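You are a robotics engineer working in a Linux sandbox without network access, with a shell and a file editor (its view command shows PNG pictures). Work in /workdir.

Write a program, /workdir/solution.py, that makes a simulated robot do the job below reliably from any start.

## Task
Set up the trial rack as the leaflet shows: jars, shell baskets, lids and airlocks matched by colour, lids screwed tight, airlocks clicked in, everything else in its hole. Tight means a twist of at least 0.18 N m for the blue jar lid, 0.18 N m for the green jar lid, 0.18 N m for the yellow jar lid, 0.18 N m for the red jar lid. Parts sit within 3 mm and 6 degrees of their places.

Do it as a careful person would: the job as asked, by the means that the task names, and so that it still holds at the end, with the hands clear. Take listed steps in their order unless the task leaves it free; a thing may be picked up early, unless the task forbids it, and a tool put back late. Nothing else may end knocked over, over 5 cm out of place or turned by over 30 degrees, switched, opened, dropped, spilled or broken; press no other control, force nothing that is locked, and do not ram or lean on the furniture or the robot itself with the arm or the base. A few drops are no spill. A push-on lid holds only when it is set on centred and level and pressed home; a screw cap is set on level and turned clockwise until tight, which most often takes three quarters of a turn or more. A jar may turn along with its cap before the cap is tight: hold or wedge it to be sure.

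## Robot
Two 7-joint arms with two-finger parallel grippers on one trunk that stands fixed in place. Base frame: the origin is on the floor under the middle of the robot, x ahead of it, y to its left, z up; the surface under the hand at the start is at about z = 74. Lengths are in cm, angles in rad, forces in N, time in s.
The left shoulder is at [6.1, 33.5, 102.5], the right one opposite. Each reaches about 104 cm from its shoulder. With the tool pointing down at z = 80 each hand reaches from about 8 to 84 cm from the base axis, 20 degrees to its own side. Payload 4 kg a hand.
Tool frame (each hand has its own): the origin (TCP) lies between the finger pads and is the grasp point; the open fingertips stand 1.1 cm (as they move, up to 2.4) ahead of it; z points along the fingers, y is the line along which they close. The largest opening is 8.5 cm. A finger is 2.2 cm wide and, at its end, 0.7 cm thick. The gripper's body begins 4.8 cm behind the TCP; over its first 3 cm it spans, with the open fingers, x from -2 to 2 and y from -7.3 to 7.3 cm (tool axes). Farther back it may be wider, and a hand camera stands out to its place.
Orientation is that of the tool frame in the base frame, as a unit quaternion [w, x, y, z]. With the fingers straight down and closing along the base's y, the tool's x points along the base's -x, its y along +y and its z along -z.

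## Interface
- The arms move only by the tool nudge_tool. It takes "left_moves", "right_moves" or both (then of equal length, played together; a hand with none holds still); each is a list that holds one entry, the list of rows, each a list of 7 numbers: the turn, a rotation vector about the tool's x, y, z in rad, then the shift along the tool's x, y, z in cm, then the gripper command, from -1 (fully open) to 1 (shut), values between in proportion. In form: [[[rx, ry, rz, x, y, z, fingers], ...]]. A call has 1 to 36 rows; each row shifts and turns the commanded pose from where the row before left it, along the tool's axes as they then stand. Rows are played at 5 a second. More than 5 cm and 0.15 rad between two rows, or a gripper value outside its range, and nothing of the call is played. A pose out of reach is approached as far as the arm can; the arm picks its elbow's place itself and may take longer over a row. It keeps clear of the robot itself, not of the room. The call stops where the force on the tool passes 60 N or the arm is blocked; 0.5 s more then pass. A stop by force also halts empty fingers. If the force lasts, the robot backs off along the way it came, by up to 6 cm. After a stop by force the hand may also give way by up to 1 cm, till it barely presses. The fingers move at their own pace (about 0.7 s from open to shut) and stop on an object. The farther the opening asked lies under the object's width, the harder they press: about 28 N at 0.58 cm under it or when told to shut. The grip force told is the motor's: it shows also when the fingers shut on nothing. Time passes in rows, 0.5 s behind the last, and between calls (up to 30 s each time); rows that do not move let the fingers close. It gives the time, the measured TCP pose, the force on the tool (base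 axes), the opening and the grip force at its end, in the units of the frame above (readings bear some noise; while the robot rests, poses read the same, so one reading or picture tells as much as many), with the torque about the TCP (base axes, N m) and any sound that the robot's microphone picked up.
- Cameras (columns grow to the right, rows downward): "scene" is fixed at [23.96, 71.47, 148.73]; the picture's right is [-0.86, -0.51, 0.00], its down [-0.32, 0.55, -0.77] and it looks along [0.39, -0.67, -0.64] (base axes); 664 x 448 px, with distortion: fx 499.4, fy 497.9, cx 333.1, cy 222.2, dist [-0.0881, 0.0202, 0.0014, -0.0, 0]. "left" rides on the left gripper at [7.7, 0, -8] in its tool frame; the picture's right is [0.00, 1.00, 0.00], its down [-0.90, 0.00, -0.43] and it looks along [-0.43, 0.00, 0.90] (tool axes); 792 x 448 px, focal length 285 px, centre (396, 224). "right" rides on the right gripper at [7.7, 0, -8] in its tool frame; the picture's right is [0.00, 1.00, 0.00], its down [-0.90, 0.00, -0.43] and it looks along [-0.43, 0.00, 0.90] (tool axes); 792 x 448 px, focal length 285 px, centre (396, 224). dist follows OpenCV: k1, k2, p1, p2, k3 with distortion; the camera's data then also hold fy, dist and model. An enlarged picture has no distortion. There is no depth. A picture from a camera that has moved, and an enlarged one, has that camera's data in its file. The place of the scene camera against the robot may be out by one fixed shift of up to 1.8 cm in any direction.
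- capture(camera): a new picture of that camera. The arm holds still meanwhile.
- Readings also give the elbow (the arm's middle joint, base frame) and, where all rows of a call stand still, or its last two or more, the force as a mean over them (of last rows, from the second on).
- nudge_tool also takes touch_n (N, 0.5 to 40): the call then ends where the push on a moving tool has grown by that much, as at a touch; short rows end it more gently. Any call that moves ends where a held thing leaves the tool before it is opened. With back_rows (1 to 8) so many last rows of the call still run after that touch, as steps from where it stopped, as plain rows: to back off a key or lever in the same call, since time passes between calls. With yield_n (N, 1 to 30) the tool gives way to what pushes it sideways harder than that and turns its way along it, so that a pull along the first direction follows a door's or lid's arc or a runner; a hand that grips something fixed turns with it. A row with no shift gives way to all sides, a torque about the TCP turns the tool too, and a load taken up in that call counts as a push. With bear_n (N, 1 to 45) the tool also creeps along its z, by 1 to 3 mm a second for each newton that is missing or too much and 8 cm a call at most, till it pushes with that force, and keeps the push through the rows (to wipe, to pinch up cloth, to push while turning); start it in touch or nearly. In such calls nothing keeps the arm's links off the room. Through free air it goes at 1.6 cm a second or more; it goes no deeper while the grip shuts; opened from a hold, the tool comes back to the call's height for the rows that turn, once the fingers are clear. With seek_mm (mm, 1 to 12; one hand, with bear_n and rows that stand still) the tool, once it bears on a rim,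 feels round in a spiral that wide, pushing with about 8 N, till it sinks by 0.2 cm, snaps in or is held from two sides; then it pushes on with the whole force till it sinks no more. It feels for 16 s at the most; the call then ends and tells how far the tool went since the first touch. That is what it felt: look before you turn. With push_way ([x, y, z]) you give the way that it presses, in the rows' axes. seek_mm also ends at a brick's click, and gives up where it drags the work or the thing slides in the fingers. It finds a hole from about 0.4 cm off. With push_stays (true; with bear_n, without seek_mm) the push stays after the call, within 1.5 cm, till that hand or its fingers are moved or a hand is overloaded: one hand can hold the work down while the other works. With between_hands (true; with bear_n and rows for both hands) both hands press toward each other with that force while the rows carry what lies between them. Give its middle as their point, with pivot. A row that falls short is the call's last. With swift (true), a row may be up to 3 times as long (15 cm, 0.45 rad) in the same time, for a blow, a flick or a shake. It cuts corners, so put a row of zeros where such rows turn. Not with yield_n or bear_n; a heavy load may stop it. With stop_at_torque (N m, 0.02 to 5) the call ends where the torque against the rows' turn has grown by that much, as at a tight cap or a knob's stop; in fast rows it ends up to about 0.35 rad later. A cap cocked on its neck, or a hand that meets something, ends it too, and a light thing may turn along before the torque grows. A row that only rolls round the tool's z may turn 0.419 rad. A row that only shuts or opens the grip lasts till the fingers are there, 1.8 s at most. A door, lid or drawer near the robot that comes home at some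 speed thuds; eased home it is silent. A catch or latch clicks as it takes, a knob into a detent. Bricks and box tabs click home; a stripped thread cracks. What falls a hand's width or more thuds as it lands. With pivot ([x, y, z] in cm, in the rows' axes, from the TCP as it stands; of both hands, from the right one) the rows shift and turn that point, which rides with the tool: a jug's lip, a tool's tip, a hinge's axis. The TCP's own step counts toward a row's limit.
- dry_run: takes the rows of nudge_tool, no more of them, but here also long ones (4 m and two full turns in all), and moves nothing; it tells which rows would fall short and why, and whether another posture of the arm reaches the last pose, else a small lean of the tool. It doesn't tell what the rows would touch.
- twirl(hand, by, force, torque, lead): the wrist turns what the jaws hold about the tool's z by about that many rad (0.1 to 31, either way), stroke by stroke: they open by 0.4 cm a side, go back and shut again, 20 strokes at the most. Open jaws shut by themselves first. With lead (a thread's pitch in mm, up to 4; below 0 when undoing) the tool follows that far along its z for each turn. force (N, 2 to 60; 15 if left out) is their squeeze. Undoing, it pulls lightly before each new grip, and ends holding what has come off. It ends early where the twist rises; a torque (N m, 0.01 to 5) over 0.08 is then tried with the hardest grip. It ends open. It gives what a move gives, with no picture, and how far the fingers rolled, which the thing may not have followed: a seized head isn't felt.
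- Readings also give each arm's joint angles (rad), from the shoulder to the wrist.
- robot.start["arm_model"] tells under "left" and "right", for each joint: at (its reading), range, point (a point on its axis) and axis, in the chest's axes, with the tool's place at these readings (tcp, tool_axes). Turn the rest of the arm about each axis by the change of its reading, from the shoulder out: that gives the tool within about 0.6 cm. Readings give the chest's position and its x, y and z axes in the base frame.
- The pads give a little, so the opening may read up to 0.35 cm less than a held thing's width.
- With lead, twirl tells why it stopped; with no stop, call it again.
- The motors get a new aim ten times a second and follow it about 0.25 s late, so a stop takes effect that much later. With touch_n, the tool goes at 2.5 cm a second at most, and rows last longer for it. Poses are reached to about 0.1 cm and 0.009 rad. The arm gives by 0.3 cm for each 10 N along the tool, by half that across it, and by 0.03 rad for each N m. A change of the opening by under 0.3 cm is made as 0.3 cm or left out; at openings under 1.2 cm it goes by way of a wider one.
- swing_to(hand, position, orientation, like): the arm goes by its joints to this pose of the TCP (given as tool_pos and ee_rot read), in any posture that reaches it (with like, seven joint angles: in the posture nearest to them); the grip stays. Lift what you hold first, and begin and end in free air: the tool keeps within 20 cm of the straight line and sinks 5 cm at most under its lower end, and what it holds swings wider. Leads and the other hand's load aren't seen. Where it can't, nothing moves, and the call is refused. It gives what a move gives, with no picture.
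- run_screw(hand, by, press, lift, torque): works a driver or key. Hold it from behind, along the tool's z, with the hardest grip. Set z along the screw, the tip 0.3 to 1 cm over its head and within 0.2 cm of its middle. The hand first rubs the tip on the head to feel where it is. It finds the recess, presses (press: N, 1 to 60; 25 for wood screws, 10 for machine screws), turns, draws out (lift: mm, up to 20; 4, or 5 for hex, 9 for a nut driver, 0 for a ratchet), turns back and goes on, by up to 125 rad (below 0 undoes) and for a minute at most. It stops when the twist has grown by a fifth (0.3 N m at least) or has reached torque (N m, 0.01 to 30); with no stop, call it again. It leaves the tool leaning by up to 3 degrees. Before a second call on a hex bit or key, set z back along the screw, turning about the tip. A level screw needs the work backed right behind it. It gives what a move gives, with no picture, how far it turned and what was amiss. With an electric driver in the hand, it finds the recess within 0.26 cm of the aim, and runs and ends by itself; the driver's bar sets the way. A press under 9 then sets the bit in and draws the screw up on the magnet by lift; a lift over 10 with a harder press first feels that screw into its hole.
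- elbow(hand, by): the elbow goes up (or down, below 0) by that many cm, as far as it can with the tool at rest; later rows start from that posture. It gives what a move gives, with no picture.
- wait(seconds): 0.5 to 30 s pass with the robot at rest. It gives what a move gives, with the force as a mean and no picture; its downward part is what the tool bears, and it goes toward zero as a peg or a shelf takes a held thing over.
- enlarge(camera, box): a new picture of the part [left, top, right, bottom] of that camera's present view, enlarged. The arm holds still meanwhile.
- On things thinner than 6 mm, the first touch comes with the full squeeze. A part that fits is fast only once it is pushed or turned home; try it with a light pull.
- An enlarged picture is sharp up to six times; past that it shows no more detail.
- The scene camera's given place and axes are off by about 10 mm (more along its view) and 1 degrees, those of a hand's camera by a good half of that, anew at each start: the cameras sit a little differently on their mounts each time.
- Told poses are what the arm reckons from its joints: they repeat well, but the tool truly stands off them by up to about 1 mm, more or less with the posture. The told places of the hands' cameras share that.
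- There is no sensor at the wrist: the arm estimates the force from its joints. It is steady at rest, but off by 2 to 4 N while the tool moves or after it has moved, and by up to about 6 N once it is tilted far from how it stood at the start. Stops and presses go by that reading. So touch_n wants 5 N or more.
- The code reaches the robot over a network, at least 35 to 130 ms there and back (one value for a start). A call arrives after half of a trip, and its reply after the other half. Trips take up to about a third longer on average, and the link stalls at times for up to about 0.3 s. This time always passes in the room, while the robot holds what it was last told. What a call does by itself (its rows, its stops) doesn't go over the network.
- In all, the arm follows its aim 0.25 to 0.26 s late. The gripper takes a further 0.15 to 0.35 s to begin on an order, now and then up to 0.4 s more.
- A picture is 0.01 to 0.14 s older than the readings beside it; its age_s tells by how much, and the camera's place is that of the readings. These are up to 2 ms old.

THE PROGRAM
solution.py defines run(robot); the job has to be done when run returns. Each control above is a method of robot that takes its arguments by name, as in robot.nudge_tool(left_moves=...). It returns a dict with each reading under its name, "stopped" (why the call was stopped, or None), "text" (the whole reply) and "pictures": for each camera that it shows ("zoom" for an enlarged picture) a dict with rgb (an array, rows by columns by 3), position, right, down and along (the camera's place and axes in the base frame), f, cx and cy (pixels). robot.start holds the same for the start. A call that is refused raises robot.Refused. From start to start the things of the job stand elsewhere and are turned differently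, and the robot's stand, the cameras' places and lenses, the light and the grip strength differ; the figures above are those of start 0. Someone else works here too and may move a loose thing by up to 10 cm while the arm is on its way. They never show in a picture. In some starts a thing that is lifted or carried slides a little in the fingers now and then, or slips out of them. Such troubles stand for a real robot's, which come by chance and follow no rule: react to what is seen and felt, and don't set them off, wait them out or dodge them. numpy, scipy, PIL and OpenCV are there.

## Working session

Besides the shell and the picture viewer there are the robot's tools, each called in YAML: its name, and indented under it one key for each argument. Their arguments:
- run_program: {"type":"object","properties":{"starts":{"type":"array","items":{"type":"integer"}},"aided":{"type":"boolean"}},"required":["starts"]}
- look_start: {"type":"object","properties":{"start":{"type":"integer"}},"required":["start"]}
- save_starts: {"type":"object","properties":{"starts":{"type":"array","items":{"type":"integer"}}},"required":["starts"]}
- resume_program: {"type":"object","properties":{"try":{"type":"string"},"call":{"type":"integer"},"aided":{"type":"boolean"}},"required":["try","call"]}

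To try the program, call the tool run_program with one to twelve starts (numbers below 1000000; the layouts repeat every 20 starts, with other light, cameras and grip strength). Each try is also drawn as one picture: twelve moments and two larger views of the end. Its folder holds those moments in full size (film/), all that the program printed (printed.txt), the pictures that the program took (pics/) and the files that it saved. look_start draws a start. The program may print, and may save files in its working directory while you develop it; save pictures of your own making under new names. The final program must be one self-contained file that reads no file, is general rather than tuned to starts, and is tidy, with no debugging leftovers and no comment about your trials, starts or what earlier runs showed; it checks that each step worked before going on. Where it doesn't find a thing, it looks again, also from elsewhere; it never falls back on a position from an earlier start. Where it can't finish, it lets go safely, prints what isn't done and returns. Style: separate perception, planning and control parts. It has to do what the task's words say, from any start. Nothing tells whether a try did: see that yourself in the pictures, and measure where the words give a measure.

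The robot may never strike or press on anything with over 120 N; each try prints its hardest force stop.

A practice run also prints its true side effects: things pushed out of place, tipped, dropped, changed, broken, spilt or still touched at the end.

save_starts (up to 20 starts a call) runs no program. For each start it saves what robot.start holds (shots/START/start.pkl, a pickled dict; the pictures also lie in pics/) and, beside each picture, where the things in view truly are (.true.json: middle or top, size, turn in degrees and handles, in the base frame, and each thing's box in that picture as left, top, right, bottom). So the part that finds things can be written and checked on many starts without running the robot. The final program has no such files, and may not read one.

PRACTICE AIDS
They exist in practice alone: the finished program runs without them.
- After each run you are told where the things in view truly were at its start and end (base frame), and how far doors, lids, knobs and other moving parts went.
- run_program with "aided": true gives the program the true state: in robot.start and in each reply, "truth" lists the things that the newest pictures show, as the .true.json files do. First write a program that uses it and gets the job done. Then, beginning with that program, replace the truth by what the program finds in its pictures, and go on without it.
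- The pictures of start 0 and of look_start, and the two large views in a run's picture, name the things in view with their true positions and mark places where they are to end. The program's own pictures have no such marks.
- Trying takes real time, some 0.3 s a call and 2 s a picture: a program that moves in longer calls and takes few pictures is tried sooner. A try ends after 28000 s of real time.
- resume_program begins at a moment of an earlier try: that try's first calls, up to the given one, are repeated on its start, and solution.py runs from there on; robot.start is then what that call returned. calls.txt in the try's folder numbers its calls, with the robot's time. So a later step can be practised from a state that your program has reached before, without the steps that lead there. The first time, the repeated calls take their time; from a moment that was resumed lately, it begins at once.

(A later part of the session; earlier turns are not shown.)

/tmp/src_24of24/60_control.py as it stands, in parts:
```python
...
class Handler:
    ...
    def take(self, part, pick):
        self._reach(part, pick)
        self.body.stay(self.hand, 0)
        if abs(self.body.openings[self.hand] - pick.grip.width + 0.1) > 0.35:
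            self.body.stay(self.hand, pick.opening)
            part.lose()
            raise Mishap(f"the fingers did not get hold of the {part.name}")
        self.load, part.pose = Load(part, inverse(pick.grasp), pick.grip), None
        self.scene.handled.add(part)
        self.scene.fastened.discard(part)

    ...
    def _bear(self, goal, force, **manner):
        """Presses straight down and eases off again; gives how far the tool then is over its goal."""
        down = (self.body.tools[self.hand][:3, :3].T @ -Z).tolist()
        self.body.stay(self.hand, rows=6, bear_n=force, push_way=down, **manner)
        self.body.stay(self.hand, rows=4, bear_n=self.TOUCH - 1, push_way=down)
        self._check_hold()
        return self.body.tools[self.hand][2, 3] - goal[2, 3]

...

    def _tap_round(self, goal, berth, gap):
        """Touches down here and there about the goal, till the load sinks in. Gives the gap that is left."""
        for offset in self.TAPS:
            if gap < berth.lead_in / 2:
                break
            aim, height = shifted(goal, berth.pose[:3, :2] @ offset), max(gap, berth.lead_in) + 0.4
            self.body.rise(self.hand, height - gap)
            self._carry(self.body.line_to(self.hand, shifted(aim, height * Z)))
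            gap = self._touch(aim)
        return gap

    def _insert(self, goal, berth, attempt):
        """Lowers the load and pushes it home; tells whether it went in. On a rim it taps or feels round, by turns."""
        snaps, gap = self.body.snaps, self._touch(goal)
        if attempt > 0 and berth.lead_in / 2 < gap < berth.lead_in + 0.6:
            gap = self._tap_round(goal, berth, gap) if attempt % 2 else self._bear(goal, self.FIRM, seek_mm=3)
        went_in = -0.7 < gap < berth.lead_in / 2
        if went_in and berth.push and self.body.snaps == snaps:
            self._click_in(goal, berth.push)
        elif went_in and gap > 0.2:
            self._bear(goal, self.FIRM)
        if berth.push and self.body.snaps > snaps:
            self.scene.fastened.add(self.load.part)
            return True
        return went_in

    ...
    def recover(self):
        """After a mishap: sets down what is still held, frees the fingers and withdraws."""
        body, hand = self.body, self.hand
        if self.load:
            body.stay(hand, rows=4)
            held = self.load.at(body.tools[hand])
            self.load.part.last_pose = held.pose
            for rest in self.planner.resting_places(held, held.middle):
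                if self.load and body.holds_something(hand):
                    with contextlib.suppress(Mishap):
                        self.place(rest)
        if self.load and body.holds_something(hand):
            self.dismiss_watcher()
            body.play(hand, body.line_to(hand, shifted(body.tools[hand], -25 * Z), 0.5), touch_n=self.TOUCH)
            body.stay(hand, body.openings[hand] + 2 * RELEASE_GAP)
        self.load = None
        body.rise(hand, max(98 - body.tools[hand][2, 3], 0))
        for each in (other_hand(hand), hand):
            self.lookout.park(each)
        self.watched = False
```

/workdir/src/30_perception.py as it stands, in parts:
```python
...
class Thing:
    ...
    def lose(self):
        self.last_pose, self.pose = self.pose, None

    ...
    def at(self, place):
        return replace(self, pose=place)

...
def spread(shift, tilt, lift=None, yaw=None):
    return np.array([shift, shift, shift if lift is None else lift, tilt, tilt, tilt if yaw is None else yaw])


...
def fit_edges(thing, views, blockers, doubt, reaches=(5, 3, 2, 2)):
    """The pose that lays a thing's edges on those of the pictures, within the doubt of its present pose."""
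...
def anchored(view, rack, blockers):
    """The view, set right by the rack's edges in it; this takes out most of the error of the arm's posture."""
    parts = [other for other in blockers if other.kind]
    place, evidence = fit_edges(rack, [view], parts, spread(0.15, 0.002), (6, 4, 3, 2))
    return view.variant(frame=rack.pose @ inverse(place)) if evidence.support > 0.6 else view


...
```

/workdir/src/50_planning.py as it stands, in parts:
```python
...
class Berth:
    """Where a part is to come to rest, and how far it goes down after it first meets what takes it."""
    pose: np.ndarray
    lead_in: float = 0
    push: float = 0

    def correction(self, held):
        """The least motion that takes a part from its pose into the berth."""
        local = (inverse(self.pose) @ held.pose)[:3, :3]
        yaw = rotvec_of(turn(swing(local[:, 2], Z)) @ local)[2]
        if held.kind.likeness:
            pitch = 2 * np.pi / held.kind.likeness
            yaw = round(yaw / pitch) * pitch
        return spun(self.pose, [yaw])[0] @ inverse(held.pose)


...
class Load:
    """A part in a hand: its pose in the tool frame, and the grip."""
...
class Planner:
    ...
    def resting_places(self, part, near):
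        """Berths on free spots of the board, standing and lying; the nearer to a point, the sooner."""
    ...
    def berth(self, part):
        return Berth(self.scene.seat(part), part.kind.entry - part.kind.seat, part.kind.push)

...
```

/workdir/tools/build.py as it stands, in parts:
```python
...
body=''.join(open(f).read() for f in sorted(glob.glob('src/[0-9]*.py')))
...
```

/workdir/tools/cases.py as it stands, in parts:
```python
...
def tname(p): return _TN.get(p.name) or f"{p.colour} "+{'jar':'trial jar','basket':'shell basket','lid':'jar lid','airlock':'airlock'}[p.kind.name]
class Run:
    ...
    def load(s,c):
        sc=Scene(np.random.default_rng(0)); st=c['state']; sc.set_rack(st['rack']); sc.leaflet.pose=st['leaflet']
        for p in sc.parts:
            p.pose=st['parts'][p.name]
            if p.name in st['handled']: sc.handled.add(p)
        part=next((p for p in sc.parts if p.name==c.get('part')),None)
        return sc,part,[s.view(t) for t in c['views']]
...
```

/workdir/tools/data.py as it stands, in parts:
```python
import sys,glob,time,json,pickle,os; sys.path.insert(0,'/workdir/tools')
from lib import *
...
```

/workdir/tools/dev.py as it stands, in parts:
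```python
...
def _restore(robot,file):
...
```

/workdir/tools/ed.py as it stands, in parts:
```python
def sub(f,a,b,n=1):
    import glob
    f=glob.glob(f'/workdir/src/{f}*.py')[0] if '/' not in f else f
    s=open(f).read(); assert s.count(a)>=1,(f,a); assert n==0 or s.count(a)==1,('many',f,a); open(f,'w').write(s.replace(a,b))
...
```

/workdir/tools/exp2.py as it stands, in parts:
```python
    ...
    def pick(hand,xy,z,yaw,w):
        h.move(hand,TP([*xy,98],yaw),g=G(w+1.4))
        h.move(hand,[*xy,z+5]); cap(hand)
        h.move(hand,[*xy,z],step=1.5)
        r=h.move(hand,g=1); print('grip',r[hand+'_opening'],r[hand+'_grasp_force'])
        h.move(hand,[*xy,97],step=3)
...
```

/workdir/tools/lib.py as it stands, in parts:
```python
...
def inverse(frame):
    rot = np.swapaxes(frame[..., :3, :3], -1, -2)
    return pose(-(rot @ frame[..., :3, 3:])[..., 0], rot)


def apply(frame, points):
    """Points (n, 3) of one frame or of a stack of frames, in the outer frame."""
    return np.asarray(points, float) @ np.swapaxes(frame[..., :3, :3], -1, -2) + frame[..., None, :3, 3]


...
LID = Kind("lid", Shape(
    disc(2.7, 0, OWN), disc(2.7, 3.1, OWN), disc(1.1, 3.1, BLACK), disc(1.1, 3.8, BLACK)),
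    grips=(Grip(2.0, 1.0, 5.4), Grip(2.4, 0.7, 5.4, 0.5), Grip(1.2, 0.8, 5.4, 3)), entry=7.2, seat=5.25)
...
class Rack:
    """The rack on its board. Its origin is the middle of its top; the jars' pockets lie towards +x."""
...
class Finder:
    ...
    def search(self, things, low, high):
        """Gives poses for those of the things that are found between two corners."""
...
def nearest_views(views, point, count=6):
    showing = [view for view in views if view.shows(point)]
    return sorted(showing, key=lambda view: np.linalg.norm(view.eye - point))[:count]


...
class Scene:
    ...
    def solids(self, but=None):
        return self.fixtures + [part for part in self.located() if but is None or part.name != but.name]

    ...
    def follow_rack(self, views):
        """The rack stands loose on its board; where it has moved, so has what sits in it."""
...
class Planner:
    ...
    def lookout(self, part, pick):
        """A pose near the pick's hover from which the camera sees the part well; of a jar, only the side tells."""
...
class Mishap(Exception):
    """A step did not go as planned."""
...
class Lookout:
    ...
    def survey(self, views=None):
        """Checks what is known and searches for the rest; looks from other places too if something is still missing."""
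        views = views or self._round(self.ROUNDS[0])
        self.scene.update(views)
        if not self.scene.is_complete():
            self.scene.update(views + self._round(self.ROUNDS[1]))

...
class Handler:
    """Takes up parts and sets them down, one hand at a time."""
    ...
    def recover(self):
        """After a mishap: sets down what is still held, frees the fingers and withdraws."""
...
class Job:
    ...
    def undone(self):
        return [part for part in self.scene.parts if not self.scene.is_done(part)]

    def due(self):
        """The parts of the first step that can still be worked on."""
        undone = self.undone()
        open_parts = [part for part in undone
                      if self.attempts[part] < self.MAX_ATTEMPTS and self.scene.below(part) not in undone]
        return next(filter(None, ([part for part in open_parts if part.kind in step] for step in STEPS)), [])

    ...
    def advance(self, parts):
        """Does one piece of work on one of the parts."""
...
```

```bash
cd /workdir; awk -F'[][ ]' '$2>=417 && $2<=462' runs/021_start93/dev.txt | cut -c1-210 | grep -v "touch gap"; echo; awk -F'[][ ]' '$2>=345 && $2<=390' runs/021_start74/dev.txt | cut -c1-190 | grep -v "touch gap\|anchor"; grep -h "touch gap" runs/02[1678]*/dev.txt | wc -l
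```

```text
[417 1188s]   refit 1 sup 0.85 n71 share 0.96 [ 0.03  0.24 -0.01 -1.42  0.27 -0.15] red airlock [ 43.33 -44.89  75.36] tilt88.1 yaw-90 over inf
[420 1196s]   took 2.96
[424 1209s]   anchor right [-0.05  0.05 -0.03  0.02 -0.    0.01]
[424 1209s]   anchor left [-0.02 -0.04  0.02  0.01 -0.01  0.  ]
[424 1209s]   held 2 sup 0.68 in tool [ 0.17 -0.11 -0.07 -1.85  0.41  3.08] red airlock [56.74 -7.5  91.6 ] tilt2.6 yaw87
[427 1211s]   anchor right [-0.06  0.06 -0.05  0.01 -0.01  0.01]
[427 1211s]   anchor left [-0.03 -0.03  0.02  0.01 -0.01  0.01]
[427 1211s]   held 2 sup 0.70 in tool [ 0.   -0.03  0.    0.2   0.21  0.75] red airlock [57.01 -7.67 91.48] tilt0.8 yaw87
[429 1215s]   call nudge_tool right {'touch_n': 6.0} [57.41, -9.15, 91.79] F [-1.4, -0.3, 0.8] T [0.27, -0.28, -0.25] o 2.96 ['touch']
[432 1216s]   anchor right [-0.05  0.05 -0.05  0.02  0.    0.01]
[432 1216s]   anchor left [-0.02 -0.03  0.01 -0.   -0.02 -0.  ]
[432 1216s]   held 2 sup 0.75 in tool [-0.01  0.02  0.01 -0.59 -0.15 -0.52] red airlock [57.   -7.57 91.51] tilt0.7 yaw87
[434 1221s]   call nudge_tool right {'touch_n': 6.0} [57.54, -9.23, 91.79] F [-3.5, -0.8, 1.3] T [0.15, -0.3, -0.56] o 2.96 ['touch']
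[437 1224s]   call nudge_tool right {'touch_n': 6.0} [57.59, -9.11, 91.82] F [-3.8, -0.9, 1.4] T [0.19, -0.33, -0.62] o 2.96 ['touch']
[440 1227s]   call nudge_tool right {'touch_n': 6.0} [57.33, -9.17, 91.67] F [-4.6, -1.5, 0.2] T [0.41, -0.22, -0.73] o 2.96 ['touch']
[443 1230s]   call nudge_tool right {'touch_n': 6.0} [57.52, -8.93, 91.84] F [-4.3, -2.5, 0.5] T [0.3, -0.23, -0.72] o 2.96 ['touch']
[446 1233s]   call nudge_tool right {'touch_n': 6.0} [57.34, -9.23, 91.66] F [-4.9, -1.0, -0.3] T [0.34, -0.32, -0.65] o 2.96 ['touch']
[449 1236s]   call nudge_tool right {'touch_n': 6.0} [57.39, -8.92, 91.81] F [-1.9, -0.7, 0.5] T [0.28, -0.17, -0.33] o 2.96 ['touch']
[452 1240s]   call nudge_tool right {'touch_n': 6.0} [57.56, -9.35, 91.8] F [-1.5, -1.0, 0.9] T [0.27, -0.21, -0.31] o 2.96 ['touch']
[455 1243s]   call nudge_tool right {'touch_n': 6.0} [57.79, -9.09, 91.83] F [-2.9, -0.6, 0.9] T [0.19, -0.27, -0.44] o 2.96 ['touch']
[458 1246s]   call nudge_tool right {'touch_n': 6.0} [57.14, -9.13, 90.95] F [-3.5, -2.0, 0.8] T [0.25, -0.25, -0.55] o 2.96 ['touch']
[459 1248s]   call nudge_tool right {'bear_n': 25} [57.29, -9.11, 90.62] F [-4.9, -3.9, 24.5] T [0.48, -0.14, -0.6] o 2.96 ['heard: snap']
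[460 1249s]   call nudge_tool right {'bear_n': 5.0} [57.25, -9.04, 90.67] F [-2.0, -2.2, 4.5] T [0.32, -0.17, -0.35] o 2.96 []
[460 1249s]   bear 25 {} gap -0.16

[346 1063s]   held 2 sup 0.74 in tool [ 0.2   0.05 -0.14 -1.79 -0.21  0.25] red airlock [ 62.11 -12.83  91.56] tilt1.2 yaw-0
[348 1068s]   call nudge_tool right {'touch_n': 6.0} [61.83, -13.1, 92.33] F [-0.3, -0.4, 2.2] T [0.0, -0.29, 0.06] o 2.97 ['touch']
[351 1069s]   held 2 sup 0.72 in tool [ 0.01 -0.01 -0.01 -0.09  0.12 -0.  ] red airlock [ 61.88 -13.    91.41] tilt0.3 yaw-0
[353 1074s]   call nudge_tool right {'touch_n': 6.0} [61.98, -13.08, 92.3] F [-0.4, -0.4, 1.1] T [0.17, -0.07, 0.08] o 2.97 ['touch']
[356 1077s]   call nudge_tool right {'touch_n': 6.0} [62.08, -13.08, 92.39] F [0.1, -1.5, 1.7] T [0.25, -0.08, -0.03] o 2.97 ['touch']
[359 1080s]   call nudge_tool right {'touch_n': 6.0} [61.8, -13.15, 92.42] F [1.5, -0.8, 1.3] T [0.11, -0.09, -0.13] o 2.97 ['touch']
[362 1083s]   call nudge_tool right {'touch_n': 6.0} [62.02, -12.94, 92.35] F [0.6, -1.5, 1.0] T [0.16, -0.05, -0.1] o 2.97 ['touch']
[365 1086s]   call nudge_tool right {'touch_n': 6.0} [61.84, -13.29, 92.38] F [0.3, -1.0, 1.2] T [0.4, -0.21, 0.01] o 2.97 ['touch']
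[368 1090s]   call nudge_tool right {'touch_n': 6.0} [61.88, -13.01, 92.33] F [0.0, -1.0, 0.0] T [0.08, -0.31, 0.02] o 2.97 ['touch']
[371 1093s]   call nudge_tool right {'touch_n': 6.0} [62.0, -13.2, 92.36] F [-2.7, -0.2, 0.5] T [0.17, -0.56, -0.11] o 2.97 ['touch']
[374 1096s]   call nudge_tool right {'touch_n': 6.0} [62.21, -13.15, 92.47] F [-1.6, -0.2, 1.3] T [0.02, -0.32, 0.04] o 2.97 ['touch']
[377 1099s]   call nudge_tool right {'touch_n': 6.0} [61.61, -13.13, 92.59] F [-1.5, 1.1, 1.6] T [-0.07, -0.38, 0.01] o 2.97 ['touch']
[380 1100s]   held 2 sup 0.70 in tool [-0.03 -0.03  0.01  0.67 -0.11  0.64] red airlock [ 61.88 -13.07  91.45] tilt0.6 yaw-1
[382 1105s]   call nudge_tool right {'touch_n': 6.0} [61.96, -13.07, 92.29] F [0.3, 0.0, 1.5] T [0.02, 0.1, 0.04] o 2.97 ['touch']
[383 1107s]   call nudge_tool right {'bear_n': 14.0, 'seek_mm': 3} [62.0, -13.04, 91.66] F [0.7, -0.1, 1.9] T [0.13, 0.08, -0.08] o 2.97 ['the right tool went since the first touch: [0.02, 0
[384 1109s]   call nudge_tool right {'bear_n': 5.0} [61.99, -13.03, 91.65] F [0.4, -0.2, 4.5] T [0.1, 0.09, -0.08] o 2.97 []
[384 1109s]   bear 14.0 {'seek_mm': 3} gap 0.09
[385 1111s]   call nudge_tool right {'bear_n': 25} [62.09, -12.99, 91.51] F [-4.1, -2.7, 24.5] T [-0.06, 0.02, -0.07] o 2.92 ['heard: snap']
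[386 1112s]   call nudge_tool right {'bear_n': 5.0} [62.08, -13.01, 91.53] F [1.1, -0.3, 4.1] T [0.09, -0.38, -0.06] o 2.92 []
[386 1112s]   bear 25 {} gap -0.03
[390 1114s]   refit 2 sup 0.95 n96 share 0.95 [-0.05 -0.   -0.05  0.08  1.44  0.01] red airlock [ 61.89 -12.92  88.38] tilt1.4 yaw-1 over -0.05
559
```

```bash
cd /workdir; cat > /tmp/stat2.py <<'E'
import glob,re,collections
for f in sorted(glob.glob('/workdir/runs/02[0-9]*/dev.txt')+glob.glob('/workdir/runs/01[68]*/dev.txt')):
    cur=None;out=[]
    for l in open(f):
        m=re.search(r"MOVE \S+ \('([a-z ]+) \[",l)
        if m: cur=[m.group(1)] if "'seat'" in l else None; out.append(cur)
        elif cur and 'touch gap' in l: cur.append(l.split()[-1])
        elif cur and '  bear' in l: cur.append(('S' if 'seek' in l else 'B')+l.split()[-1])
        elif cur and 'MISHAP' in l: cur.append('!'); cur=None
        elif cur and 'refit' in l and len(cur)>1: cur=None
    for c in out:
        if c and sum(x[0] not in 'SB!' for x in c[1:])>1: print(f.split('/')[3],' '.join(c))
E
python3 /tmp/stat2.py
```

```text
016_start65 marker 2.26 0.03
016_start67 yellow airlock 1.00 0.29 B0.11
016_start68 green jar 1.93 0.11
016_start68 blue lid 1.82 0.36 B-0.09
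016_start69 blue lid 1.70 -0.01
016_start70 yellow airlock 0.74 0.08 B-0.03
016_start70 marker 2.18 0.05
016_start71 marker 2.19 -0.02
016_start74 red jar 2.77 0.81 B0.80
016_start74 green lid 1.29 1.27 1.27 1.34 1.36 1.29 1.46 1.26 1.29 1.40 2.64 2.63 2.63 2.68 !
016_start74 green lid 2.68 2.69 2.71 2.67 2.70 2.68 !
016_start74 green lid 2.72 2.69 !
016_start74 green lid 2.70 2.69 2.65 2.71 2.67 2.69 !
016_start74 green lid 2.70 2.71 2.65 2.69 2.69 2.66 !
016_start74 green lid 2.64 2.69 2.67 2.69 2.67 !
016_start74 yellow lid 1.30 2.67 2.71 2.70 !
016_start74 yellow lid 2.66 2.67 2.74 2.73 2.66 1.29 1.37 1.39 1.34 1.47 1.34 1.33 1.41 1.39 !
016_start74 yellow lid 2.46 1.29 1.23 1.24 0.66 B0.64
016_start74 red airlock 0.87 1.64 1.56 S0.85 1.55 1.77 1.75 1.76 1.49 1.79 0.80 0.92 0.92 1.66 1.59 1.82 1.76 1.85 1.58 1.85 1.69 1.86 1.86 !
016_start74 funnel 2.74 2.66 2.74 2.73 2.74 2.72 !
016_start75 marker 2.19 2.18 2.20 -0.01
016_start77 yellow airlock 0.84 0.21 B0.09
016_start78 green airlock 0.73 0.05 B-0.11
016_start78 funnel 1.86 -0.06
021_start74 red airlock 0.78 0.76 0.85 0.88 0.81 0.84 0.79 0.82 0.93 1.05 0.73 S0.09 B-0.03
021_start74 blue airlock 1.53 0.06 B-0.08
021_start74 marker 2.23 2.23 2.23 2.23 2.24 2.22 2.19 2.23 2.23 2.24 2.20 S0.01
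021_start80 red airlock 0.76 0.70 0.76 0.78 0.91 0.73 0.82 0.70 0.91 0.91 0.09 B-0.07
021_start80 marker 2.24 0.04
021_start84 blue airlock 0.72 0.11 B-0.05
021_start84 marker 2.17 -0.02
021_start88 marker 1.14 0.01
021_start93 blue airlock 0.83 0.83 0.73 0.14 B-0.15
021_start93 yellow airlock 0.69 0.06 B-0.13
021_start93 red airlock 0.97 0.96 0.99 0.84 1.01 0.83 0.98 0.97 1.00 0.12 B-0.16
021_start93 funnel 1.95 -0.02
021_start96 red airlock 0.79 0.09 B-0.04
021_start96 marker 2.26 0.05
021_start98 marker 2.25 2.26 2.23 0.05
026_start0 marker 2.22 0.02
027_start14 marker 1.99 1.85 1.84 1.88 1.78 1.74 1.71 1.69 1.63 1.59 1.55 S-1.51 -1.37 -1.42 -1.42 !
028_start100 red lid 1.72 -0.03
028_start100 yellow airlock 1.05 1.04 1.01 1.06 1.02 1.06 1.07 1.07 0.98 1.07 1.05 S1.06 1.03 1.04 1.07 1.05 1.04 1.06 1.05 1.00 1.06 1.08 S1.05 0.93 0.94 0.97 0.94 0.96 0.96 0.97 0.91 0.99 !
028_start100 red airlock 0.81 0.13 B0.01
028_start100 yellow airlock 0.69 0.73 0.73 0.80 0.85 0.78 0.82 0.75 0.13 B-0.07
028_start100 marker 2.27 0.09
028_start105 blue airlock 0.70 0.76 0.82 0.89 0.84 0.81 0.85 0.77 1.09 0.99 0.07 B-0.11
028_start105 yellow airlock 0.75 0.03 B-0.17
028_start109 green airlock 0.81 0.76 0.79 0.83 0.83 0.82 0.88 0.92 0.96 0.94 0.15 B-0.02
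028_start118 marker 2.16 2.12 2.16 -0.02
028_start136 green airlock 0.76 0.06 B-0.06
```

```bash
cd /workdir; cp -r src /tmp/src_before_airlock; cat tools/ed.py; cat > /tmp/e1.py <<'E'
import sys; sys.path.insert(0,'/workdir/tools')
def sub(f,a,b):
    p='/workdir/src/'+f; s=open(p).read(); assert s.count(a)==1,(f,a,s.count(a)); open(p,'w').write(s.replace(a,b))
sub('30_perception.py',"fit_edges(rack, [view], parts, spread(0.15, 0.002), (6, 4, 3, 2))","fit_edges(rack, [view], parts, spread(0.2, 0.002), (10, 6, 4, 3, 2))")
sub('50_planning.py','''    push: float = 0

    def correction(self, held):''','''    push: float = 0

    @property
    def mouth(self):
        """The gap under which a part has found the opening. A push fit jams there till it is pressed."""
        return self.lead_in - 0.14 if self.push else self.lead_in / 2

    def correction(self, held):''')
sub('60_control.py','''        self.load, part.pose = Load(part, inverse(pick.grasp), pick.grip), None
''','''        self.load = Load(part, inverse(pick.grasp), pick.grip)
        part.lose()
''')
sub('60_control.py','''    def _tap_round(self, goal, berth, gap):
        """Touches down here and there about the goal, till the load sinks in. Gives the gap that is left."""
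        for offset in self.TAPS:
            if gap < berth.lead_in / 2:
                break
''','''    def _tap_round(self, goal, berth, gap, scale):
        """Touches down here and there about the goal, till the load sinks in. Gives the gap that is left."""
        for offset in scale * np.array(self.TAPS):
            if gap < berth.mouth:
                break
''')
sub('60_control.py','''        if attempt > 0 and berth.lead_in / 2 < gap < berth.lead_in + 0.6:
            gap = self._tap_round(goal, berth, gap) if attempt % 2 else self._bear(goal, self.FIRM, seek_mm=3)
        went_in''','''        on_rim = berth.mouth < gap < berth.lead_in + 0.6
        if on_rim and attempt % 2:
            gap = self._tap_round(goal, berth, gap, 0.7 + 0.3 * attempt)
        if berth.lead_in / 2 < gap < berth.mouth or (on_rim and attempt in (2, 4)):
            gap = self._bear(goal, self.FIRM, seek_mm=max(3, attempt + 1))
        went_in''')
sub('60_control.py','''            held = self.load.at(body.tools[hand])
            self.load.part.last_pose = held.pose
            for rest in self.planner.resting_places(held, held.middle):
''','''            part, held = self.load.part, self.load.at(body.tools[hand])
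            where_it_was, part.last_pose = Berth(part.last_pose), held.pose
            for rest in (*self.planner.resting_places(held, held.middle), where_it_was):
''')
E
python3 /tmp/e1.py; cat tools/r_swing.py; cat tools/x_short.py; cat tools/build.py; grep -n "MOVE\|SCREWED" runs/028_start100/dev.txt | cut -c1-90 | sed -n 14,24p; ls runs/028_start100/state_*
```

```text
def sub(f,a,b,n=1):
    import glob
    f=glob.glob(f'/workdir/src/{f}*.py')[0] if '/' not in f else f
    s=open(f).read(); assert s.count(a)>=1,(f,a); assert n==0 or s.count(a)==1,('many',f,a); open(f,'w').write(s.replace(a,b))
def between(f,a,b,new):
    """replace from a up to (not including) b; b=None: to the end"""
    import glob
    f=glob.glob(f'/workdir/src/{f}*.py')[0] if '/' not in f else f
    s=open(f).read(); i=s.index(a); j=len(s) if b is None else s.index(b,i); open(f,'w').write(s[:i]+new+s[j:])
def resumed(robot):
    job=_restore(robot,'/workdir/runs/021_start81/state_391.pkl'); b=job.body; h='right'
    print('tool',b.tools[h][:3,3],rotvec_of(b.tools[h][:3,:3]@TOOL_DOWN.T),'joints',b.joints[h],'pref',b.arms[h].solve(PARKS[h])[0][0])
    print('left',b.tools['left'][:3,3],b.joints['left'])
    def sw(end):
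        q=np.roll(Rotation.from_matrix(end[:3,:3]).as_quat(),1)
        try:
            r=b._note(robot.swing_to(hand=h,position=end[:3,3].tolist(),orientation=q.tolist(),like=b.arms[h].solve(end)[0][0].tolist()))
            print('ok',end[:3,3],b.joints[h]); return True
        except robot.Refused as e:
            print('refused',end[:3,3],e); return False
    for end in (PARKS[h],shifted(PARKS[h],2*Z),shifted(PARKS[h],8*Z),shifted(PARKS[h],[10,0,8])):
        if sw(end): break
STEPS=((MARKER,),)
#!/usr/bin/env python3
"""build.py [extra files...]: concatenates src/*.py (+ extras) into solution.py and lib.py"""
import glob,sys,os
os.chdir('/workdir')
body=''.join(open(f).read() for f in sorted(glob.glob('src/[0-9]*.py')))
open('tools/lib.py','w').write(body)
open('solution.py','w').write(body.rstrip('\n')+'\n'+''.join('\n\n'+open(f).read() for f in sys.argv[1:]))
129:[297 740s] MOVE 0.2s ('green lid [ 45.78 -24.83  76.77] tilt0.0 yaw12 truth[ 45.7 -24.
145:[323 858s] SCREWED green lid True True
146:[326 867s] MOVE 0.2s ('yellow lid [ 44.8  -39.43  76.76] tilt0.0 yaw-24', 'right', 'co
165:[354 978s] SCREWED yellow lid True True
166:[357 988s] MOVE 1.1s ('red lid [45.98 18.09 76.79] tilt0.0 yaw107', 'left', 'cost 0.6 
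187:[388 1100s] SCREWED red lid True True
190:[419 1158s] MOVE 0.3s ('blue airlock [ 70.21 -49.79  77.09] tilt0.0 yaw4 truth[ 70.1 -
204:[440 1202s] MOVE 0.2s ('green airlock [62.74 38.96 78.05] tilt0.0 yaw64 truth[62.8 38.
218:[459 1242s] MOVE 0.5s ('yellow airlock [54.47 18.07 77.98] tilt0.0 yaw-51', 'left', 'c
315:[638 1539s] MOVE 1.6s ('red airlock [ 51.63 -45.43  77.98] tilt0.0 yaw12', 'right', 'c
334:[662 1592s] MOVE 34.4s ('yellow airlock [69.32 -9.36 76.69] tilt119.9 yaw11', 'right',
runs/028_start100/state_128.pkl
runs/028_start100/state_145.pkl
runs/028_start100/state_164.pkl
runs/028_start100/state_179.pkl
runs/028_start100/state_198.pkl
runs/028_start100/state_215.pkl
runs/028_start100/state_232.pkl
runs/028_start100/state_249.pkl
runs/028_start100/state_268.pkl
runs/028_start100/state_287.pkl
runs/028_start100/state_297.pkl
runs/028_start100/state_314.pkl
runs/028_start100/state_326.pkl
runs/028_start100/state_345.pkl
runs/028_start100/state_357.pkl
runs/028_start100/state_379.pkl
runs/028_start100/state_38.pkl
runs/028_start100/state_419.pkl
runs/028_start100/state_440.pkl
runs/028_start100/state_459.pkl
runs/028_start100/state_57.pkl
runs/028_start100/state_638.pkl
runs/028_start100/state_662.pkl
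runs/028_start100/state_677.pkl
runs/028_start100/state_724.pkl
runs/028_start100/state_741.pkl
runs/028_start100/state_801.pkl
runs/028_start100/state_818.pkl
runs/028_start100/state_831.pkl
runs/028_start100/state_95.pkl
```

```bash
cd /workdir; cat > tools/r_air.py <<'E'
_fail={'yellow airlock':2,'funnel':2}
_ins=Handler._insert
def _insert(h,goal,berth,attempt):
    n=h.load.part.name
    if _fail.get(n,0)>0:
        _fail[n]-=1
        if _fail[n]==0: raise Mishap(f"the {n} did not go in (made up)")
        return False
    return _ins(h,goal,berth,attempt)
Handler._insert=_insert
def resumed(robot):
    job=_restore(robot,'/workdir/runs/028_start100/state_459.pkl')
    while job.due():
        try: job.advance(job.due())
        except Mishap as m:
            print('Looking again',m); job.handler.recover(); job.lookout.survey()
    job.lookout.survey()
    print([p.name for p in job.undone()])
E
python3 tools/build.py tools/dev.py tools/r_air.py; sed -n 455,462p runs/028_start100/calls.txt
```

```text
455 1232.4 s nudge_tool
456 1232.5 s capture
457 1232.7 s enlarge
458 1236.7 s nudge_tool
459 1241.8 s nudge_tool
460 1246.5 s nudge_tool
461 1246.7 s capture
462 1247.6 s nudge_tool
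```

resume_program:
  try: "028_start100"
  call: 459
  aided: true

```text
start 100: the program ran to its end; ended at 1725 s after 244 calls; force stops 0; side effects: none; picture: runs/029_start100/film.png
truly, at the start (base frame, cm): blue trial jar middle [64.9, -31.4, 78.9], turned -2.0 degrees; blue shell basket middle [52.8, 35.5, 78.5], turned -124.0 degrees; green trial jar middle [68.5, 18.7, 78.9], turned 135.0 degrees; green shell basket middle [52.7, -36.4, 78.5], turned 172.0 degrees; yellow trial jar middle [63.0, 26.0, 78.9], turned -90.0 degrees; yellow shell basket middle [54.5, -28.0, 78.5], turned -90.0 degrees; red trial jar middle [71.3, -41.6, 78.5], turned -31.0 degrees; red shell basket middle [55.0, 26.0, 78.5], turned -90.0 degrees; small vinegar bottle middle [37.4, -31.7, 79.6], turned 88.0 degrees; small pink funnel middle [44.2, -11.6, 77.8], turned -45.0 degrees; dosing cup middle [37.4, 2.9, 77.2], turned 126.0 degrees; batch marker middle [44.0, -1.0, 77.9], turned -90.0 degrees; blue jar lid middle [41.9, 26.0, 76.8], turned 57.0 degrees; blue airlock middle [70.1, -49.9, 77.1], turned 175.0 degrees; green jar lid middle [45.7, -24.9, 76.8], turned -173.0 degrees; green airlock middle [62.8, 38.8, 78.0], turned -149.0 degrees
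truly, at the end (base frame, cm): blue trial jar middle [62.2, 7.8, 79.7], turned -2.0 degrees; green trial jar middle [62.1, -0.8, 79.7], turned 87.0 degrees; green shell basket middle [62.1, -0.7, 81.5], turned 158.0 degrees; yellow trial jar middle [61.9, -9.3, 79.7], turned -91.0 degrees; yellow shell basket middle [61.8, -9.3, 81.5], turned -96.0 degrees; red trial jar middle [61.8, -17.8, 79.7], turned -91.0 degrees; red shell basket middle [61.7, -17.7, 81.5], turned -84.0 degrees; small vinegar bottle middle [54.8, 8.2, 80.4], turned 82.0 degrees; small pink funnel middle [54.7, -0.3, 78.8], turned -45.0 degrees; dosing cup middle [54.5, -8.9, 78.0], turned 133.0 degrees; batch marker middle [54.3, -17.3, 78.7], turned -91.0 degrees; blue jar lid middle [62.2, 7.8, 84.4], turned -131.0 degrees; blue airlock middle [62.2, 7.8, 88.4], turned 169.0 degrees; green jar lid middle [62.1, -0.8, 84.4], turned 6.0 degrees; green airlock middle [62.1, -0.8, 88.4], turned -155.0 degrees; yellow jar lid middle [61.9, -9.3, 84.4], turned 14.0 degrees
Looking again the yellow airlock did not go in (made up)
Looking again the funnel did not go in (made up)
[]
```

```bash
cd /workdir; grep -v "anchor\|nudge_tool.*touch_n" runs/029_start100/dev.txt | cut -c1-200 | head -90
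```

```text
[0 0s] MOVE 0.6s ('yellow airlock [54.47 18.07 77.98] tilt0.0 yaw-51', 'left', 'cost 0.3 tilt 10', 5.4, 4.6, 'seat')
[2 1247s]   refit 1 sup 0.86 n46 share 1.00 [-0.08  0.01 -0.01 -0.01 -0.    0.  ] yellow airlock [54.4  18.08 77.98] tilt0.0 yaw-51 over inf
[5 1253s]   took 2.92
[9 1263s]   held 2 sup 0.83 in tool [ 0.07  0.03  0.11 -0.08  0.51 -0.02] yellow airlock [62.12 -9.28 91.28] tilt0.2 yaw-46
[13 1265s]   held 2 sup 0.75 in tool [-0.   -0.01  0.02  0.41  0.13  0.07] yellow airlock [61.75 -9.18 91.29] tilt0.4 yaw-46
[14 1267s] MISHAP the yellow airlock did not go in (made up)
[18 1278s]   held 1 sup 0.81 in tool [-0.07 -0.04  0.01  0.68 -0.99  0.12] yellow airlock [54.38 18.25 80.02] tilt1.3 yaw-51
[20 1281s]   touch gap 0.90
[23 1283s]   refit 1 sup 0.89 n42 share 0.97 [ 0.05  0.03 -0.01 -0.09  0.05  0.01] yellow airlock [54.45 18.11 77.96] tilt0.1 yaw-51 over inf
[54 1340s] update 1s 12 missing [] found []
[54 1340s] MOVE 0.6s ('yellow airlock [54.45 18.11 77.96] tilt0.1 yaw-51', 'left', 'cost 0.6 tilt 10', 5.2, 4.6, 'seat')
[56 1346s]   refit 1 sup 0.86 n46 share 1.00 [-0.05 -0.07 -0.   -0.    0.   -0.  ] yellow airlock [54.39 18.04 77.96] tilt0.1 yaw-51 over inf
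[59 1352s]   took 2.92
[63 1362s]   held 2 sup 0.81 in tool [ 0.06 -0.02 -0.01  0.31  0.81  0.05] yellow airlock [61.97 -9.17 91.43] tilt1.0 yaw-46
[65 1367s]   touch gap 0.02
[66 1368s]   call nudge_tool left {'bear_n': 25} [61.61, -9.19, 91.88] F [-4.3, 4.4, 23.1] T [0.23, -0.28, 0.03] o 2.92 ['heard: snap']
[67 1370s]   call nudge_tool left {'bear_n': 5.0} [61.63, -9.16, 91.89] F [-0.6, 0.4, 5.2] T [0.01, -0.52, 0.04] o 2.92 []
[67 1370s]   bear 25 {} gap -0.12
[71 1373s]   refit 2 sup 0.90 n75 share 0.99 [ 0.01 -0.03 -0.03 -0.19  0.79 -0.  ] yellow airlock [61.88 -9.25 88.38] tilt0.5 yaw-46 over -0.02
[73 1384s] MOVE 0.2s ('red airlock [ 51.63 -45.43  77.98] tilt0.0 yaw12', 'right', 'cost 0.0 tilt 0', 5.4, 4.6, 'seat')
[75 1389s]   refit 1 sup 0.87 n57 share 0.93 [-0.1   0.03 -0.    0.01  0.01  0.01] red airlock [ 51.54 -45.4   77.98] tilt0.0 yaw12 over inf
[78 1396s]   took 2.99
[82 1403s]   held 2 sup 0.72 in tool [-0.06  0.03 -0.01 -1.32  0.22  3.85] red airlock [ 61.58 -17.79  91.38] tilt1.2 yaw10
[84 1408s]   touch gap 0.15
[85 1410s]   call nudge_tool right {'bear_n': 25} [61.84, -17.76, 91.54] F [-3.0, -3.8, 24.7] T [0.13, 0.58, 0.13] o 2.99 ['heard: snap']
[86 1411s]   call nudge_tool right {'bear_n': 5.0} [61.8, -17.76, 91.55] F [1.1, -1.4, 5.5] T [0.28, 0.11, -0.01] o 2.99 []
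[86 1411s]   bear 25 {} gap 0.00
[90 1414s]   refit 2 sup 0.85 n95 share 0.93 [ 0.17  0.04  0.04  1.21 -0.26  0.01] red airlock [ 61.81 -17.66  88.44] tilt1.3 yaw10 over 0.04
[92 1423s] MOVE 0.2s ('funnel [ 44.24 -11.54  77.77] tilt0.0 yaw89 truth[ 44.2 -11.6  77.8] tilt0 yaw-45.0', 'right', 'cost 0.1 tilt 0', 5.25, 6.8, 'seat')
[94 1428s]   refit 1 sup 0.94 n123 share 0.99 [ 0.02 -0.05 -0.01 -0.03 -0.02 -0.  ] funnel [ 44.26 -11.59  77.76] tilt0.0 yaw89 truth[ 44.2 -11.6  77.8] tilt0 yaw-45.0 over inf
[97 1435s]   took 5.18
[101 1441s]   held 2 sup 0.76 in tool [ 0.08 -0.14 -0.02  1.2   0.07 -0.34] funnel [54.51 -0.26 82.88] tilt0.9 yaw90 truth[54.5 -0.3 82.9] tilt0 yaw-44.0
[105 1444s]   held 2 sup 0.76 in tool [-0.    0.02  0.03 -0.38  0.08 -0.42] funnel [54.63 -0.28 82.79] tilt0.5 yaw90 truth[54.6 -0.3 82.8] tilt1 yaw-44.0
[106 1446s] MISHAP the funnel did not go in (made up)
[110 1454s]   held 1 sup 0.86 in tool [-0.01  0.03  0.04 -0.24 -0.29 -0.  ] funnel [ 44.3  -11.53  79.74] tilt0.5 yaw89 truth[ 44.2 -11.5  79.8] tilt1 yaw-45.0
[112 1458s]   touch gap -0.03
[115 1461s]   refit 1 sup 0.96 n110 share 1.00 [-0.01 -0.   -0.05  0.24  0.22  0.04] funnel [ 44.25 -11.59  77.71] tilt0.3 yaw89 truth[ 44.2 -11.6  77.8] tilt0 yaw-45.0 over inf
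[148 1521s] update 1s 12 missing [] found []
[148 1521s] MOVE 0.5s ('bottle [ 37.49 -31.64  79.65] tilt0.0 yaw110 truth[ 37.4 -31.7  79.6] tilt0 yaw87.0', 'right', 'cost 0.1 tilt 0', 5.2, 5.8, 'seat')
[150 1526s]   refit 1 sup 0.89 n180 share 0.39 [-0.07  0.06  0.02  0.12 -0.12  0.01] bottle [ 37.41 -31.58  79.66] tilt0.1 yaw110 truth[ 37.4 -31.7  79.6] tilt0 yaw87.0 over inf
[153 1534s]   took 4.18
[157 1542s]   held 2 sup 0.75 in tool [-0.08 -0.04  0.07  0.26  0.92  0.04] bottle [54.81  8.12 84.65] tilt0.9 yaw104 truth[54.8  8.1 84.7] tilt0 yaw82.0
[159 1549s]   touch gap 0.02
[163 1551s]   refit 2 sup 0.86 n307 share 0.51 [-0.02  0.09  0.03  0.37  0.64 -0.02] bottle [54.79  8.3  80.5 ] tilt0.8 yaw104 truth[54.8  8.2 80.4] tilt0 yaw82.0 over 0.03
[165 1562s] MOVE 0.2s ('funnel [ 44.25 -11.59  77.71] tilt0.3 yaw89 truth[ 44.2 -11.6  77.8] tilt0 yaw-45.0', 'right', 'cost 1.1 tilt 10', 5.25, 6.8, 'seat')
[167 1567s]   refit 1 sup 0.95 n108 share 0.99 [-0.14  0.04 -0.01 -0.01 -0.02 -0.05] funnel [ 44.11 -11.54  77.71] tilt0.3 yaw89 truth[ 44.2 -11.6  77.8] tilt0 yaw-45.0 over inf
[170 1573s]   took 5.18
[174 1582s]   held 2 sup 0.82 in tool [ 0.04 -0.03 -0.09 -0.04 -0.06 -0.1 ] funnel [54.74 -0.23 82.83] tilt0.3 yaw89 truth[54.7 -0.3 82.9] tilt0 yaw-45.0
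[176 1588s]   touch gap -0.04
[180 1591s]   refit 2 sup 0.87 n200 share 1.00 [ 0.05  0.02 -0.08  0.08 -0.11 -0.01] funnel [54.72 -0.28 78.73] tilt0.2 yaw89 truth[54.7 -0.3 78.8] tilt0 yaw-45.0 over -0.08
[182 1602s] MOVE 0.1s ('marker [44.   -0.92 77.93] tilt0.0 yaw0 truth[44.  -1.  77.9] tilt0 yaw-90.0', 'left', 'cost 0.2 tilt 10', 4.8, 6.1, 'seat')
[184 1607s]   refit 1 sup 0.94 n60 share 1.00 [-0.04  0.    0.03  0.    0.03 -0.36] marker [43.97 -0.92 77.95] tilt0.0 yaw-0 truth[44.  -1.  77.9] tilt0 yaw-90.0 over inf
[187 1614s]   took 4.46
[191 1621s]   held 2 sup 0.80 in tool [ 0.    0.02  0.01  0.34 -0.22 -0.21] marker [ 54.4  -17.2   82.79] tilt0.6 yaw-1 truth[ 54.4 -17.2  82.8] tilt0 yaw-91.0
[193 1627s]   touch gap 0.04
[197 1629s]   refit 2 sup 0.77 n110 share 0.94 [-0.07  0.05  0.08 -0.1  -1.35 -0.03] marker [ 54.31 -17.25  78.76] tilt1.3 yaw-1 truth[ 54.3 -17.3  78.7] tilt0 yaw-91.0 over 0.08
[201 1642s] MOVE 0.2s ('cup [37.38  2.98 77.2 ] tilt0.0 yaw8 truth[37.4  2.9 77.2] tilt0 yaw126.0', 'left', 'cost 0.1 tilt 0', 3.8, 5.0, 'seat')
[203 1648s]   refit 1 sup 0.88 n135 share 0.88 [ 0.05  0.01  0.02  0.01  0.04 -0.  ] cup [37.43  2.99 77.21] tilt0.0 yaw8 truth[37.4  2.9 77.2] tilt0 yaw126.0 over inf
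[206 1654s]   took 3.28
[210 1661s]   held 2 sup 0.69 in tool [-0.03  0.02  0.04  0.21  0.29 -0.27] cup [54.75 -8.69 82.09] tilt0.4 yaw14 truth[54.7 -8.8 82.2] tilt0 yaw133.0
[212 1667s]   touch gap -0.08
[216 1670s]   refit 2 sup 0.91 n186 share 0.85 [ 0.02 -0.06  0.07  0.66 -0.66 -0.01] cup [54.55 -8.84 78.03] tilt1.0 yaw14 truth[54.5 -8.9 78. ] tilt0 yaw133.0 over 0.06
[244 1725s] update 1s 12 missing [] found []
[244 1725s] END cpu 27
```

```bash
cd /workdir; for s in 100 116 136; do echo == $s; grep -B4 "SCREWED\|rack moved" runs/028_start$s/dev.txt | grep "anchor\|refit\|rack moved\|SCREWED" | cut -c1-200 | head -16; done
cat > tools/t_follow2.py <<'E'
from cases import *
for d in ('028_start100','028_start116','028_start136','028_start105','028_start109','028_start118'):
    R=Run(d)
    c=next(c for c in R.cases if c['kind']=='update' and sum('lid' in n for n in c['state']['handled'])==4)
    sc,_,V=R.load(c); lids=[p for p in sc.parts if p.kind is LID]; before=[p.middle for p in lids]; sc.follow_rack(V)
    T={}
    for cc in R.cases:
        if cc['n']>=c['n']: T={**cc['truth'],**T}
    print(d,c['n'])
    for p,b in zip(lids,before):
        seen=nearest_views(V,p.middle); pl,ev=fit_edges(p,seen,sc.solids(p),spread(0.25,0.01,0.1,0.03),(5,3,2)); t=T.get(tname(p))
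        t=np.array(t['centre']) if t else np.nan*b
        print('  ',p.name[:3],'before',(b-t)[:2],'followed',(p.middle-t)[:2],'refit',(p.at(pl).middle-t)[:2],'%.2f'%ev.support,len(seen),'pocket',(apply(sc.rack.pose,[Rack.POCKETS[p.colour]])[0]-t)[:2])
E
python3 tools/build.py; cd tools; ./py t_follow2.py
```

```text
== 100
[59 148s]   refit 1 sup 0.92 n44 share 0.67 [ 0.02 -0.06 -0.   -0.04  0.01  0.28] green jar [68.49 18.77 78.96] tilt0.0 yaw-45 truth[68.5 18.7 78.9] tilt0 yaw135.0 over inf
[95 215s]   rack moved [-0.01 -0.01  0.01  0.   -0.01 -0.01]
[97 225s]   refit 1 sup 0.02 n42 share 0.06 [ 0.14 -0.04 -0.    0.    0.    0.28] yellow jar None truth[63.3 17.  78.9] tilt0 yaw-73.0 over inf
[128 282s]   rack moved [ 0.01 -0.02 -0.01 -0.   -0.01 -0.01]
[296 735s]   anchor left [0.08 0.02 0.02 0.02 0.05 0.14]
[296 735s]   refit 1 sup 0.95 n138 share 0.97 [ 0.17  0.07 -0.31 -0.82  1.15 -0.04] blue lid [62.01  7.85 84.42] tilt0.4 yaw177 truth[62.   7.8 84.4] tilt0 yaw-131.0 over -0.65
[296 735s] SCREWED blue lid True True
[323 858s]   anchor left [ 0.1  -0.02  0.   -0.01  0.02  0.33]
[323 858s]   refit 1 sup 0.96 n139 share 0.92 [ 0.08 -0.06 -0.22 -0.28  0.26 -0.01] green lid [62.03 -0.66 84.4 ] tilt0.3 yaw13 truth[62.  -0.7 84.4] tilt0 yaw7.0 over -0.66
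[323 858s] SCREWED green lid True True
[354 978s]   anchor right [-0.03 -0.12  0.03 -0.01  0.01  0.4 ]
[354 978s]   refit 1 sup 0.82 n130 share 0.97 [ 0.13 -0.1  -0.24  0.85  0.04 -0.01] yellow lid [61.95 -9.24 84.49] tilt0.9 yaw-29 over -0.57
[354 978s] SCREWED yellow lid True True
[388 1100s]   anchor right [-0.04 -0.1  -0.    0.04  0.02  0.44]
[388 1100s]   refit 1 sup 0.91 n136 share 0.97 [ 0.24  0.05 -0.37 -0.06  0.24 -0.02] red lid [ 61.86 -17.72  84.27] tilt0.5 yaw105 over -0.77
[388 1100s] SCREWED red lid True True
== 116
[133 303s]   rack moved [-0.01 -0.01  0.01 -0.   -0.01  0.  ]
[263 675s]   anchor left [ 0.05  0.08  0.03 -0.06  0.02  0.03]
[263 675s]   refit 1 sup 0.93 n138 share 0.94 [ 0.03  0.17 -0.35 -0.63  0.83 -0.02] blue lid [51.96  2.88 84.48] tilt0.7 yaw-165 truth[52.   2.8 84.4] tilt0 yaw58.0 over -0.66
[263 675s] SCREWED blue lid True True
[290 794s]   anchor left [ 0.05  0.08  0.02 -0.1   0.01  0.08]
[290 794s]   refit 1 sup 0.94 n136 share 0.94 [ 0.    0.04 -0.24 -0.72  0.26 -0.04] green lid [51.92 -5.58 84.45] tilt0.5 yaw-135 truth[52.  -5.7 84.4] tilt0 yaw96.0 over -0.67
[290 794s] SCREWED green lid True True
[319 904s]   anchor right [ 0.01 -0.07  0.08 -0.14  0.03  0.2 ]
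[319 904s]   refit 1 sup 0.94 n135 share 0.95 [ 0.13 -0.05 -0.11 -0.12  0.13 -0.03] yellow lid [ 51.96 -14.19  84.43] tilt0.1 yaw-46 over -0.69
[319 904s] SCREWED yellow lid True True
[348 1023s]   anchor right [ 0.02 -0.13  0.09 -0.1  -0.    0.19]
[348 1023s]   refit 1 sup 0.95 n135 share 0.95 [ 0.21 -0.01 -0.17 -0.43 -0.18  0.03] red lid [ 51.94 -22.72  84.42] tilt0.3 yaw-134 over -0.68
[348 1023s] SCREWED red lid True True
[379 1079s]   rack moved [-0.02  0.    0.    0.   -0.01 -0.37]
[505 1336s]   anchor right [-0.02 -0.01  0.03  0.02  0.05  0.07]
[505 1336s]   refit 1 sup 0.49 n59 share 0.17 [ 0.    0.03  0.15 -1.1  -0.94 -0.37] marker None truth[ 39.6 -33.8  75.2] tilt90 yaw61.0 over inf
== 136
[129 300s]   rack moved [-0.    0.01  0.01  0.   -0.01  0.01]
[259 681s]   anchor left [ 0.05  0.06  0.07 -0.03  0.03  0.13]
[259 681s]   refit 1 sup 0.94 n138 share 0.97 [ 0.09  0.1  -0.28  0.03  0.27 -0.04] blue lid [51.99  2.78 84.44] tilt0.2 yaw-75 truth[52.1  2.7 84.4] tilt0 yaw47.0 over -0.70
[259 681s] SCREWED blue lid True True
[288 805s]   anchor left [ 0.03  0.04  0.04 -0.05  0.03  0.22]
[288 805s]   refit 1 sup 0.96 n140 share 0.94 [ 0.01 -0.04 -0.12  0.29  0.53 -0.02] green lid [52.02 -5.72 84.49] tilt0.3 yaw-105 truth[52.1 -5.8 84.4] tilt0 yaw86.0 over -0.66
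[288 805s] SCREWED green lid True True
[317 918s]   anchor right [ 0.   -0.01  0.03 -0.04  0.03  0.24]
[317 918s]   refit 1 sup 0.93 n138 share 0.97 [ 0.05  0.02 -0.3  -0.09  0.26 -0.  ] yellow lid [ 51.92 -14.19  84.47] tilt0.2 yaw-45 over -0.67
[317 918s] SCREWED yellow lid True True
[349 1042s]   anchor right [ 0.02 -0.14  0.06 -0.07  0.01  0.25]
[349 1042s]   refit 1 sup 0.94 n137 share 0.96 [ 0.1  -0.04 -0.13 -0.06 -0.23  0.  ] red lid [ 51.93 -22.78  84.45] tilt0.3 yaw-13 over -0.69
[349 1042s] SCREWED red lid True True
[380 1099s]   rack moved [ 0.03 -0.01  0.01  0.   -0.   -0.42]
[509 1368s]   anchor right [ 0.09 -0.16  0.1  -0.02  0.05  0.  ]
[509 1368s]   refit 1 sup 0.12 n68 share 0.17 [ 0.06 -0.08  0.09  0.18 -1.49 -1.05] marker None truth[ 44.6 -37.9  75.2] tilt90 yaw-73.0 over inf
028_start100 419
   blu before [-0.19  0.05] followed [0.01 0.05] refit [ 0. -0.] 0.91 6 pocket [-0.    0.03]
   gre before [0.03 0.04] followed [0.07 0.04] refit [0.07 0.05] 0.87 6 pocket [0.06 0.03]
   yel before [nan nan] followed [nan nan] refit [nan nan] 0.93 6 pocket [nan nan]
   red before [nan nan] followed [nan nan] refit [nan nan] 0.84 6 pocket [nan nan]
028_start116 379
   blu before [-0.14  0.08] followed [-0.07  0.06] refit [-0.08 -0.02] 0.90 6 pocket [-0.12  0.05]
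   gre before [-0.08  0.12] followed [-0.07  0.1 ] refit [-0.09  0.07] 0.86 6 pocket [-0.06  0.05]
   yel before [nan nan] followed [nan nan] refit [nan nan] 0.90 6 pocket [nan nan]
   red before [nan nan] followed [nan nan] refit [nan nan] 0.87 6 pocket [nan nan]
028_start136 380
   blu before [-0.11  0.08] followed [0.02 0.04] refit [-0.01 -0.04] 0.89 6 pocket [-0.04  0.03]
   gre before [-0.08  0.08] followed [-0.02  0.04] refit [-0.06 -0.  ] 0.90 6 pocket [-0.09  0.03]
   yel before [-0.08  0.01] followed [-0.08 -0.02] refit [-0.06 -0.04] 0.93 6 pocket [-0.04 -0.07]
   red before [nan nan] followed [nan nan] refit [nan nan] 0.90 6 pocket [nan nan]
028_start105 324
   blu before [0.02 0.  ] followed [ 0.03 -0.02] refit [ 0.06 -0.1 ] 0.90 6 pocket [-0.05 -0.02]
   gre before [0.07 0.06] followed [0.08 0.04] refit [ 0.1  -0.02] 0.95 6 pocket [ 0.04 -0.02]
   yel before [ 0.01 -0.01] followed [ 0.01 -0.03] refit [ 0.03 -0.08] 0.95 6 pocket [ 0.04 -0.02]
   red before [nan nan] followed [nan nan] refit [nan nan] 0.91 6 pocket [nan nan]
028_start109 393
   blu before [-0.05  0.1 ] followed [-0.03  0.14] refit [-0.    0.02] 0.86 6 pocket [-0.06  0.11]
   gre before [0.01 0.09] followed [0.01 0.12] refit [0.05 0.09] 0.91 6 pocket [0.01 0.11]
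   yel before [0.03 0.09] followed [0.   0.12] refit [0.01 0.08] 0.92 6 pocket [-0.02  0.11]
   red before [nan nan] followed [nan nan] refit [nan nan] 0.90 6 pocket [nan nan]
028_start118 376
   blu before [0.05 0.02] followed [ 0.11 -0.03] refit [ 0.13 -0.02] 0.88 6 pocket [0.12 0.01]
   gre before [0.06 0.05] followed [ 0.08 -0.  ] refit [0.11 0.03] 0.95 6 pocket [0.08 0.02]
   yel before [nan nan] followed [nan nan] refit [nan nan] 0.96 6 pocket [nan nan]
   red before [nan nan] followed [nan nan] refit [nan nan] 0.91 6 pocket [nan nan]
```

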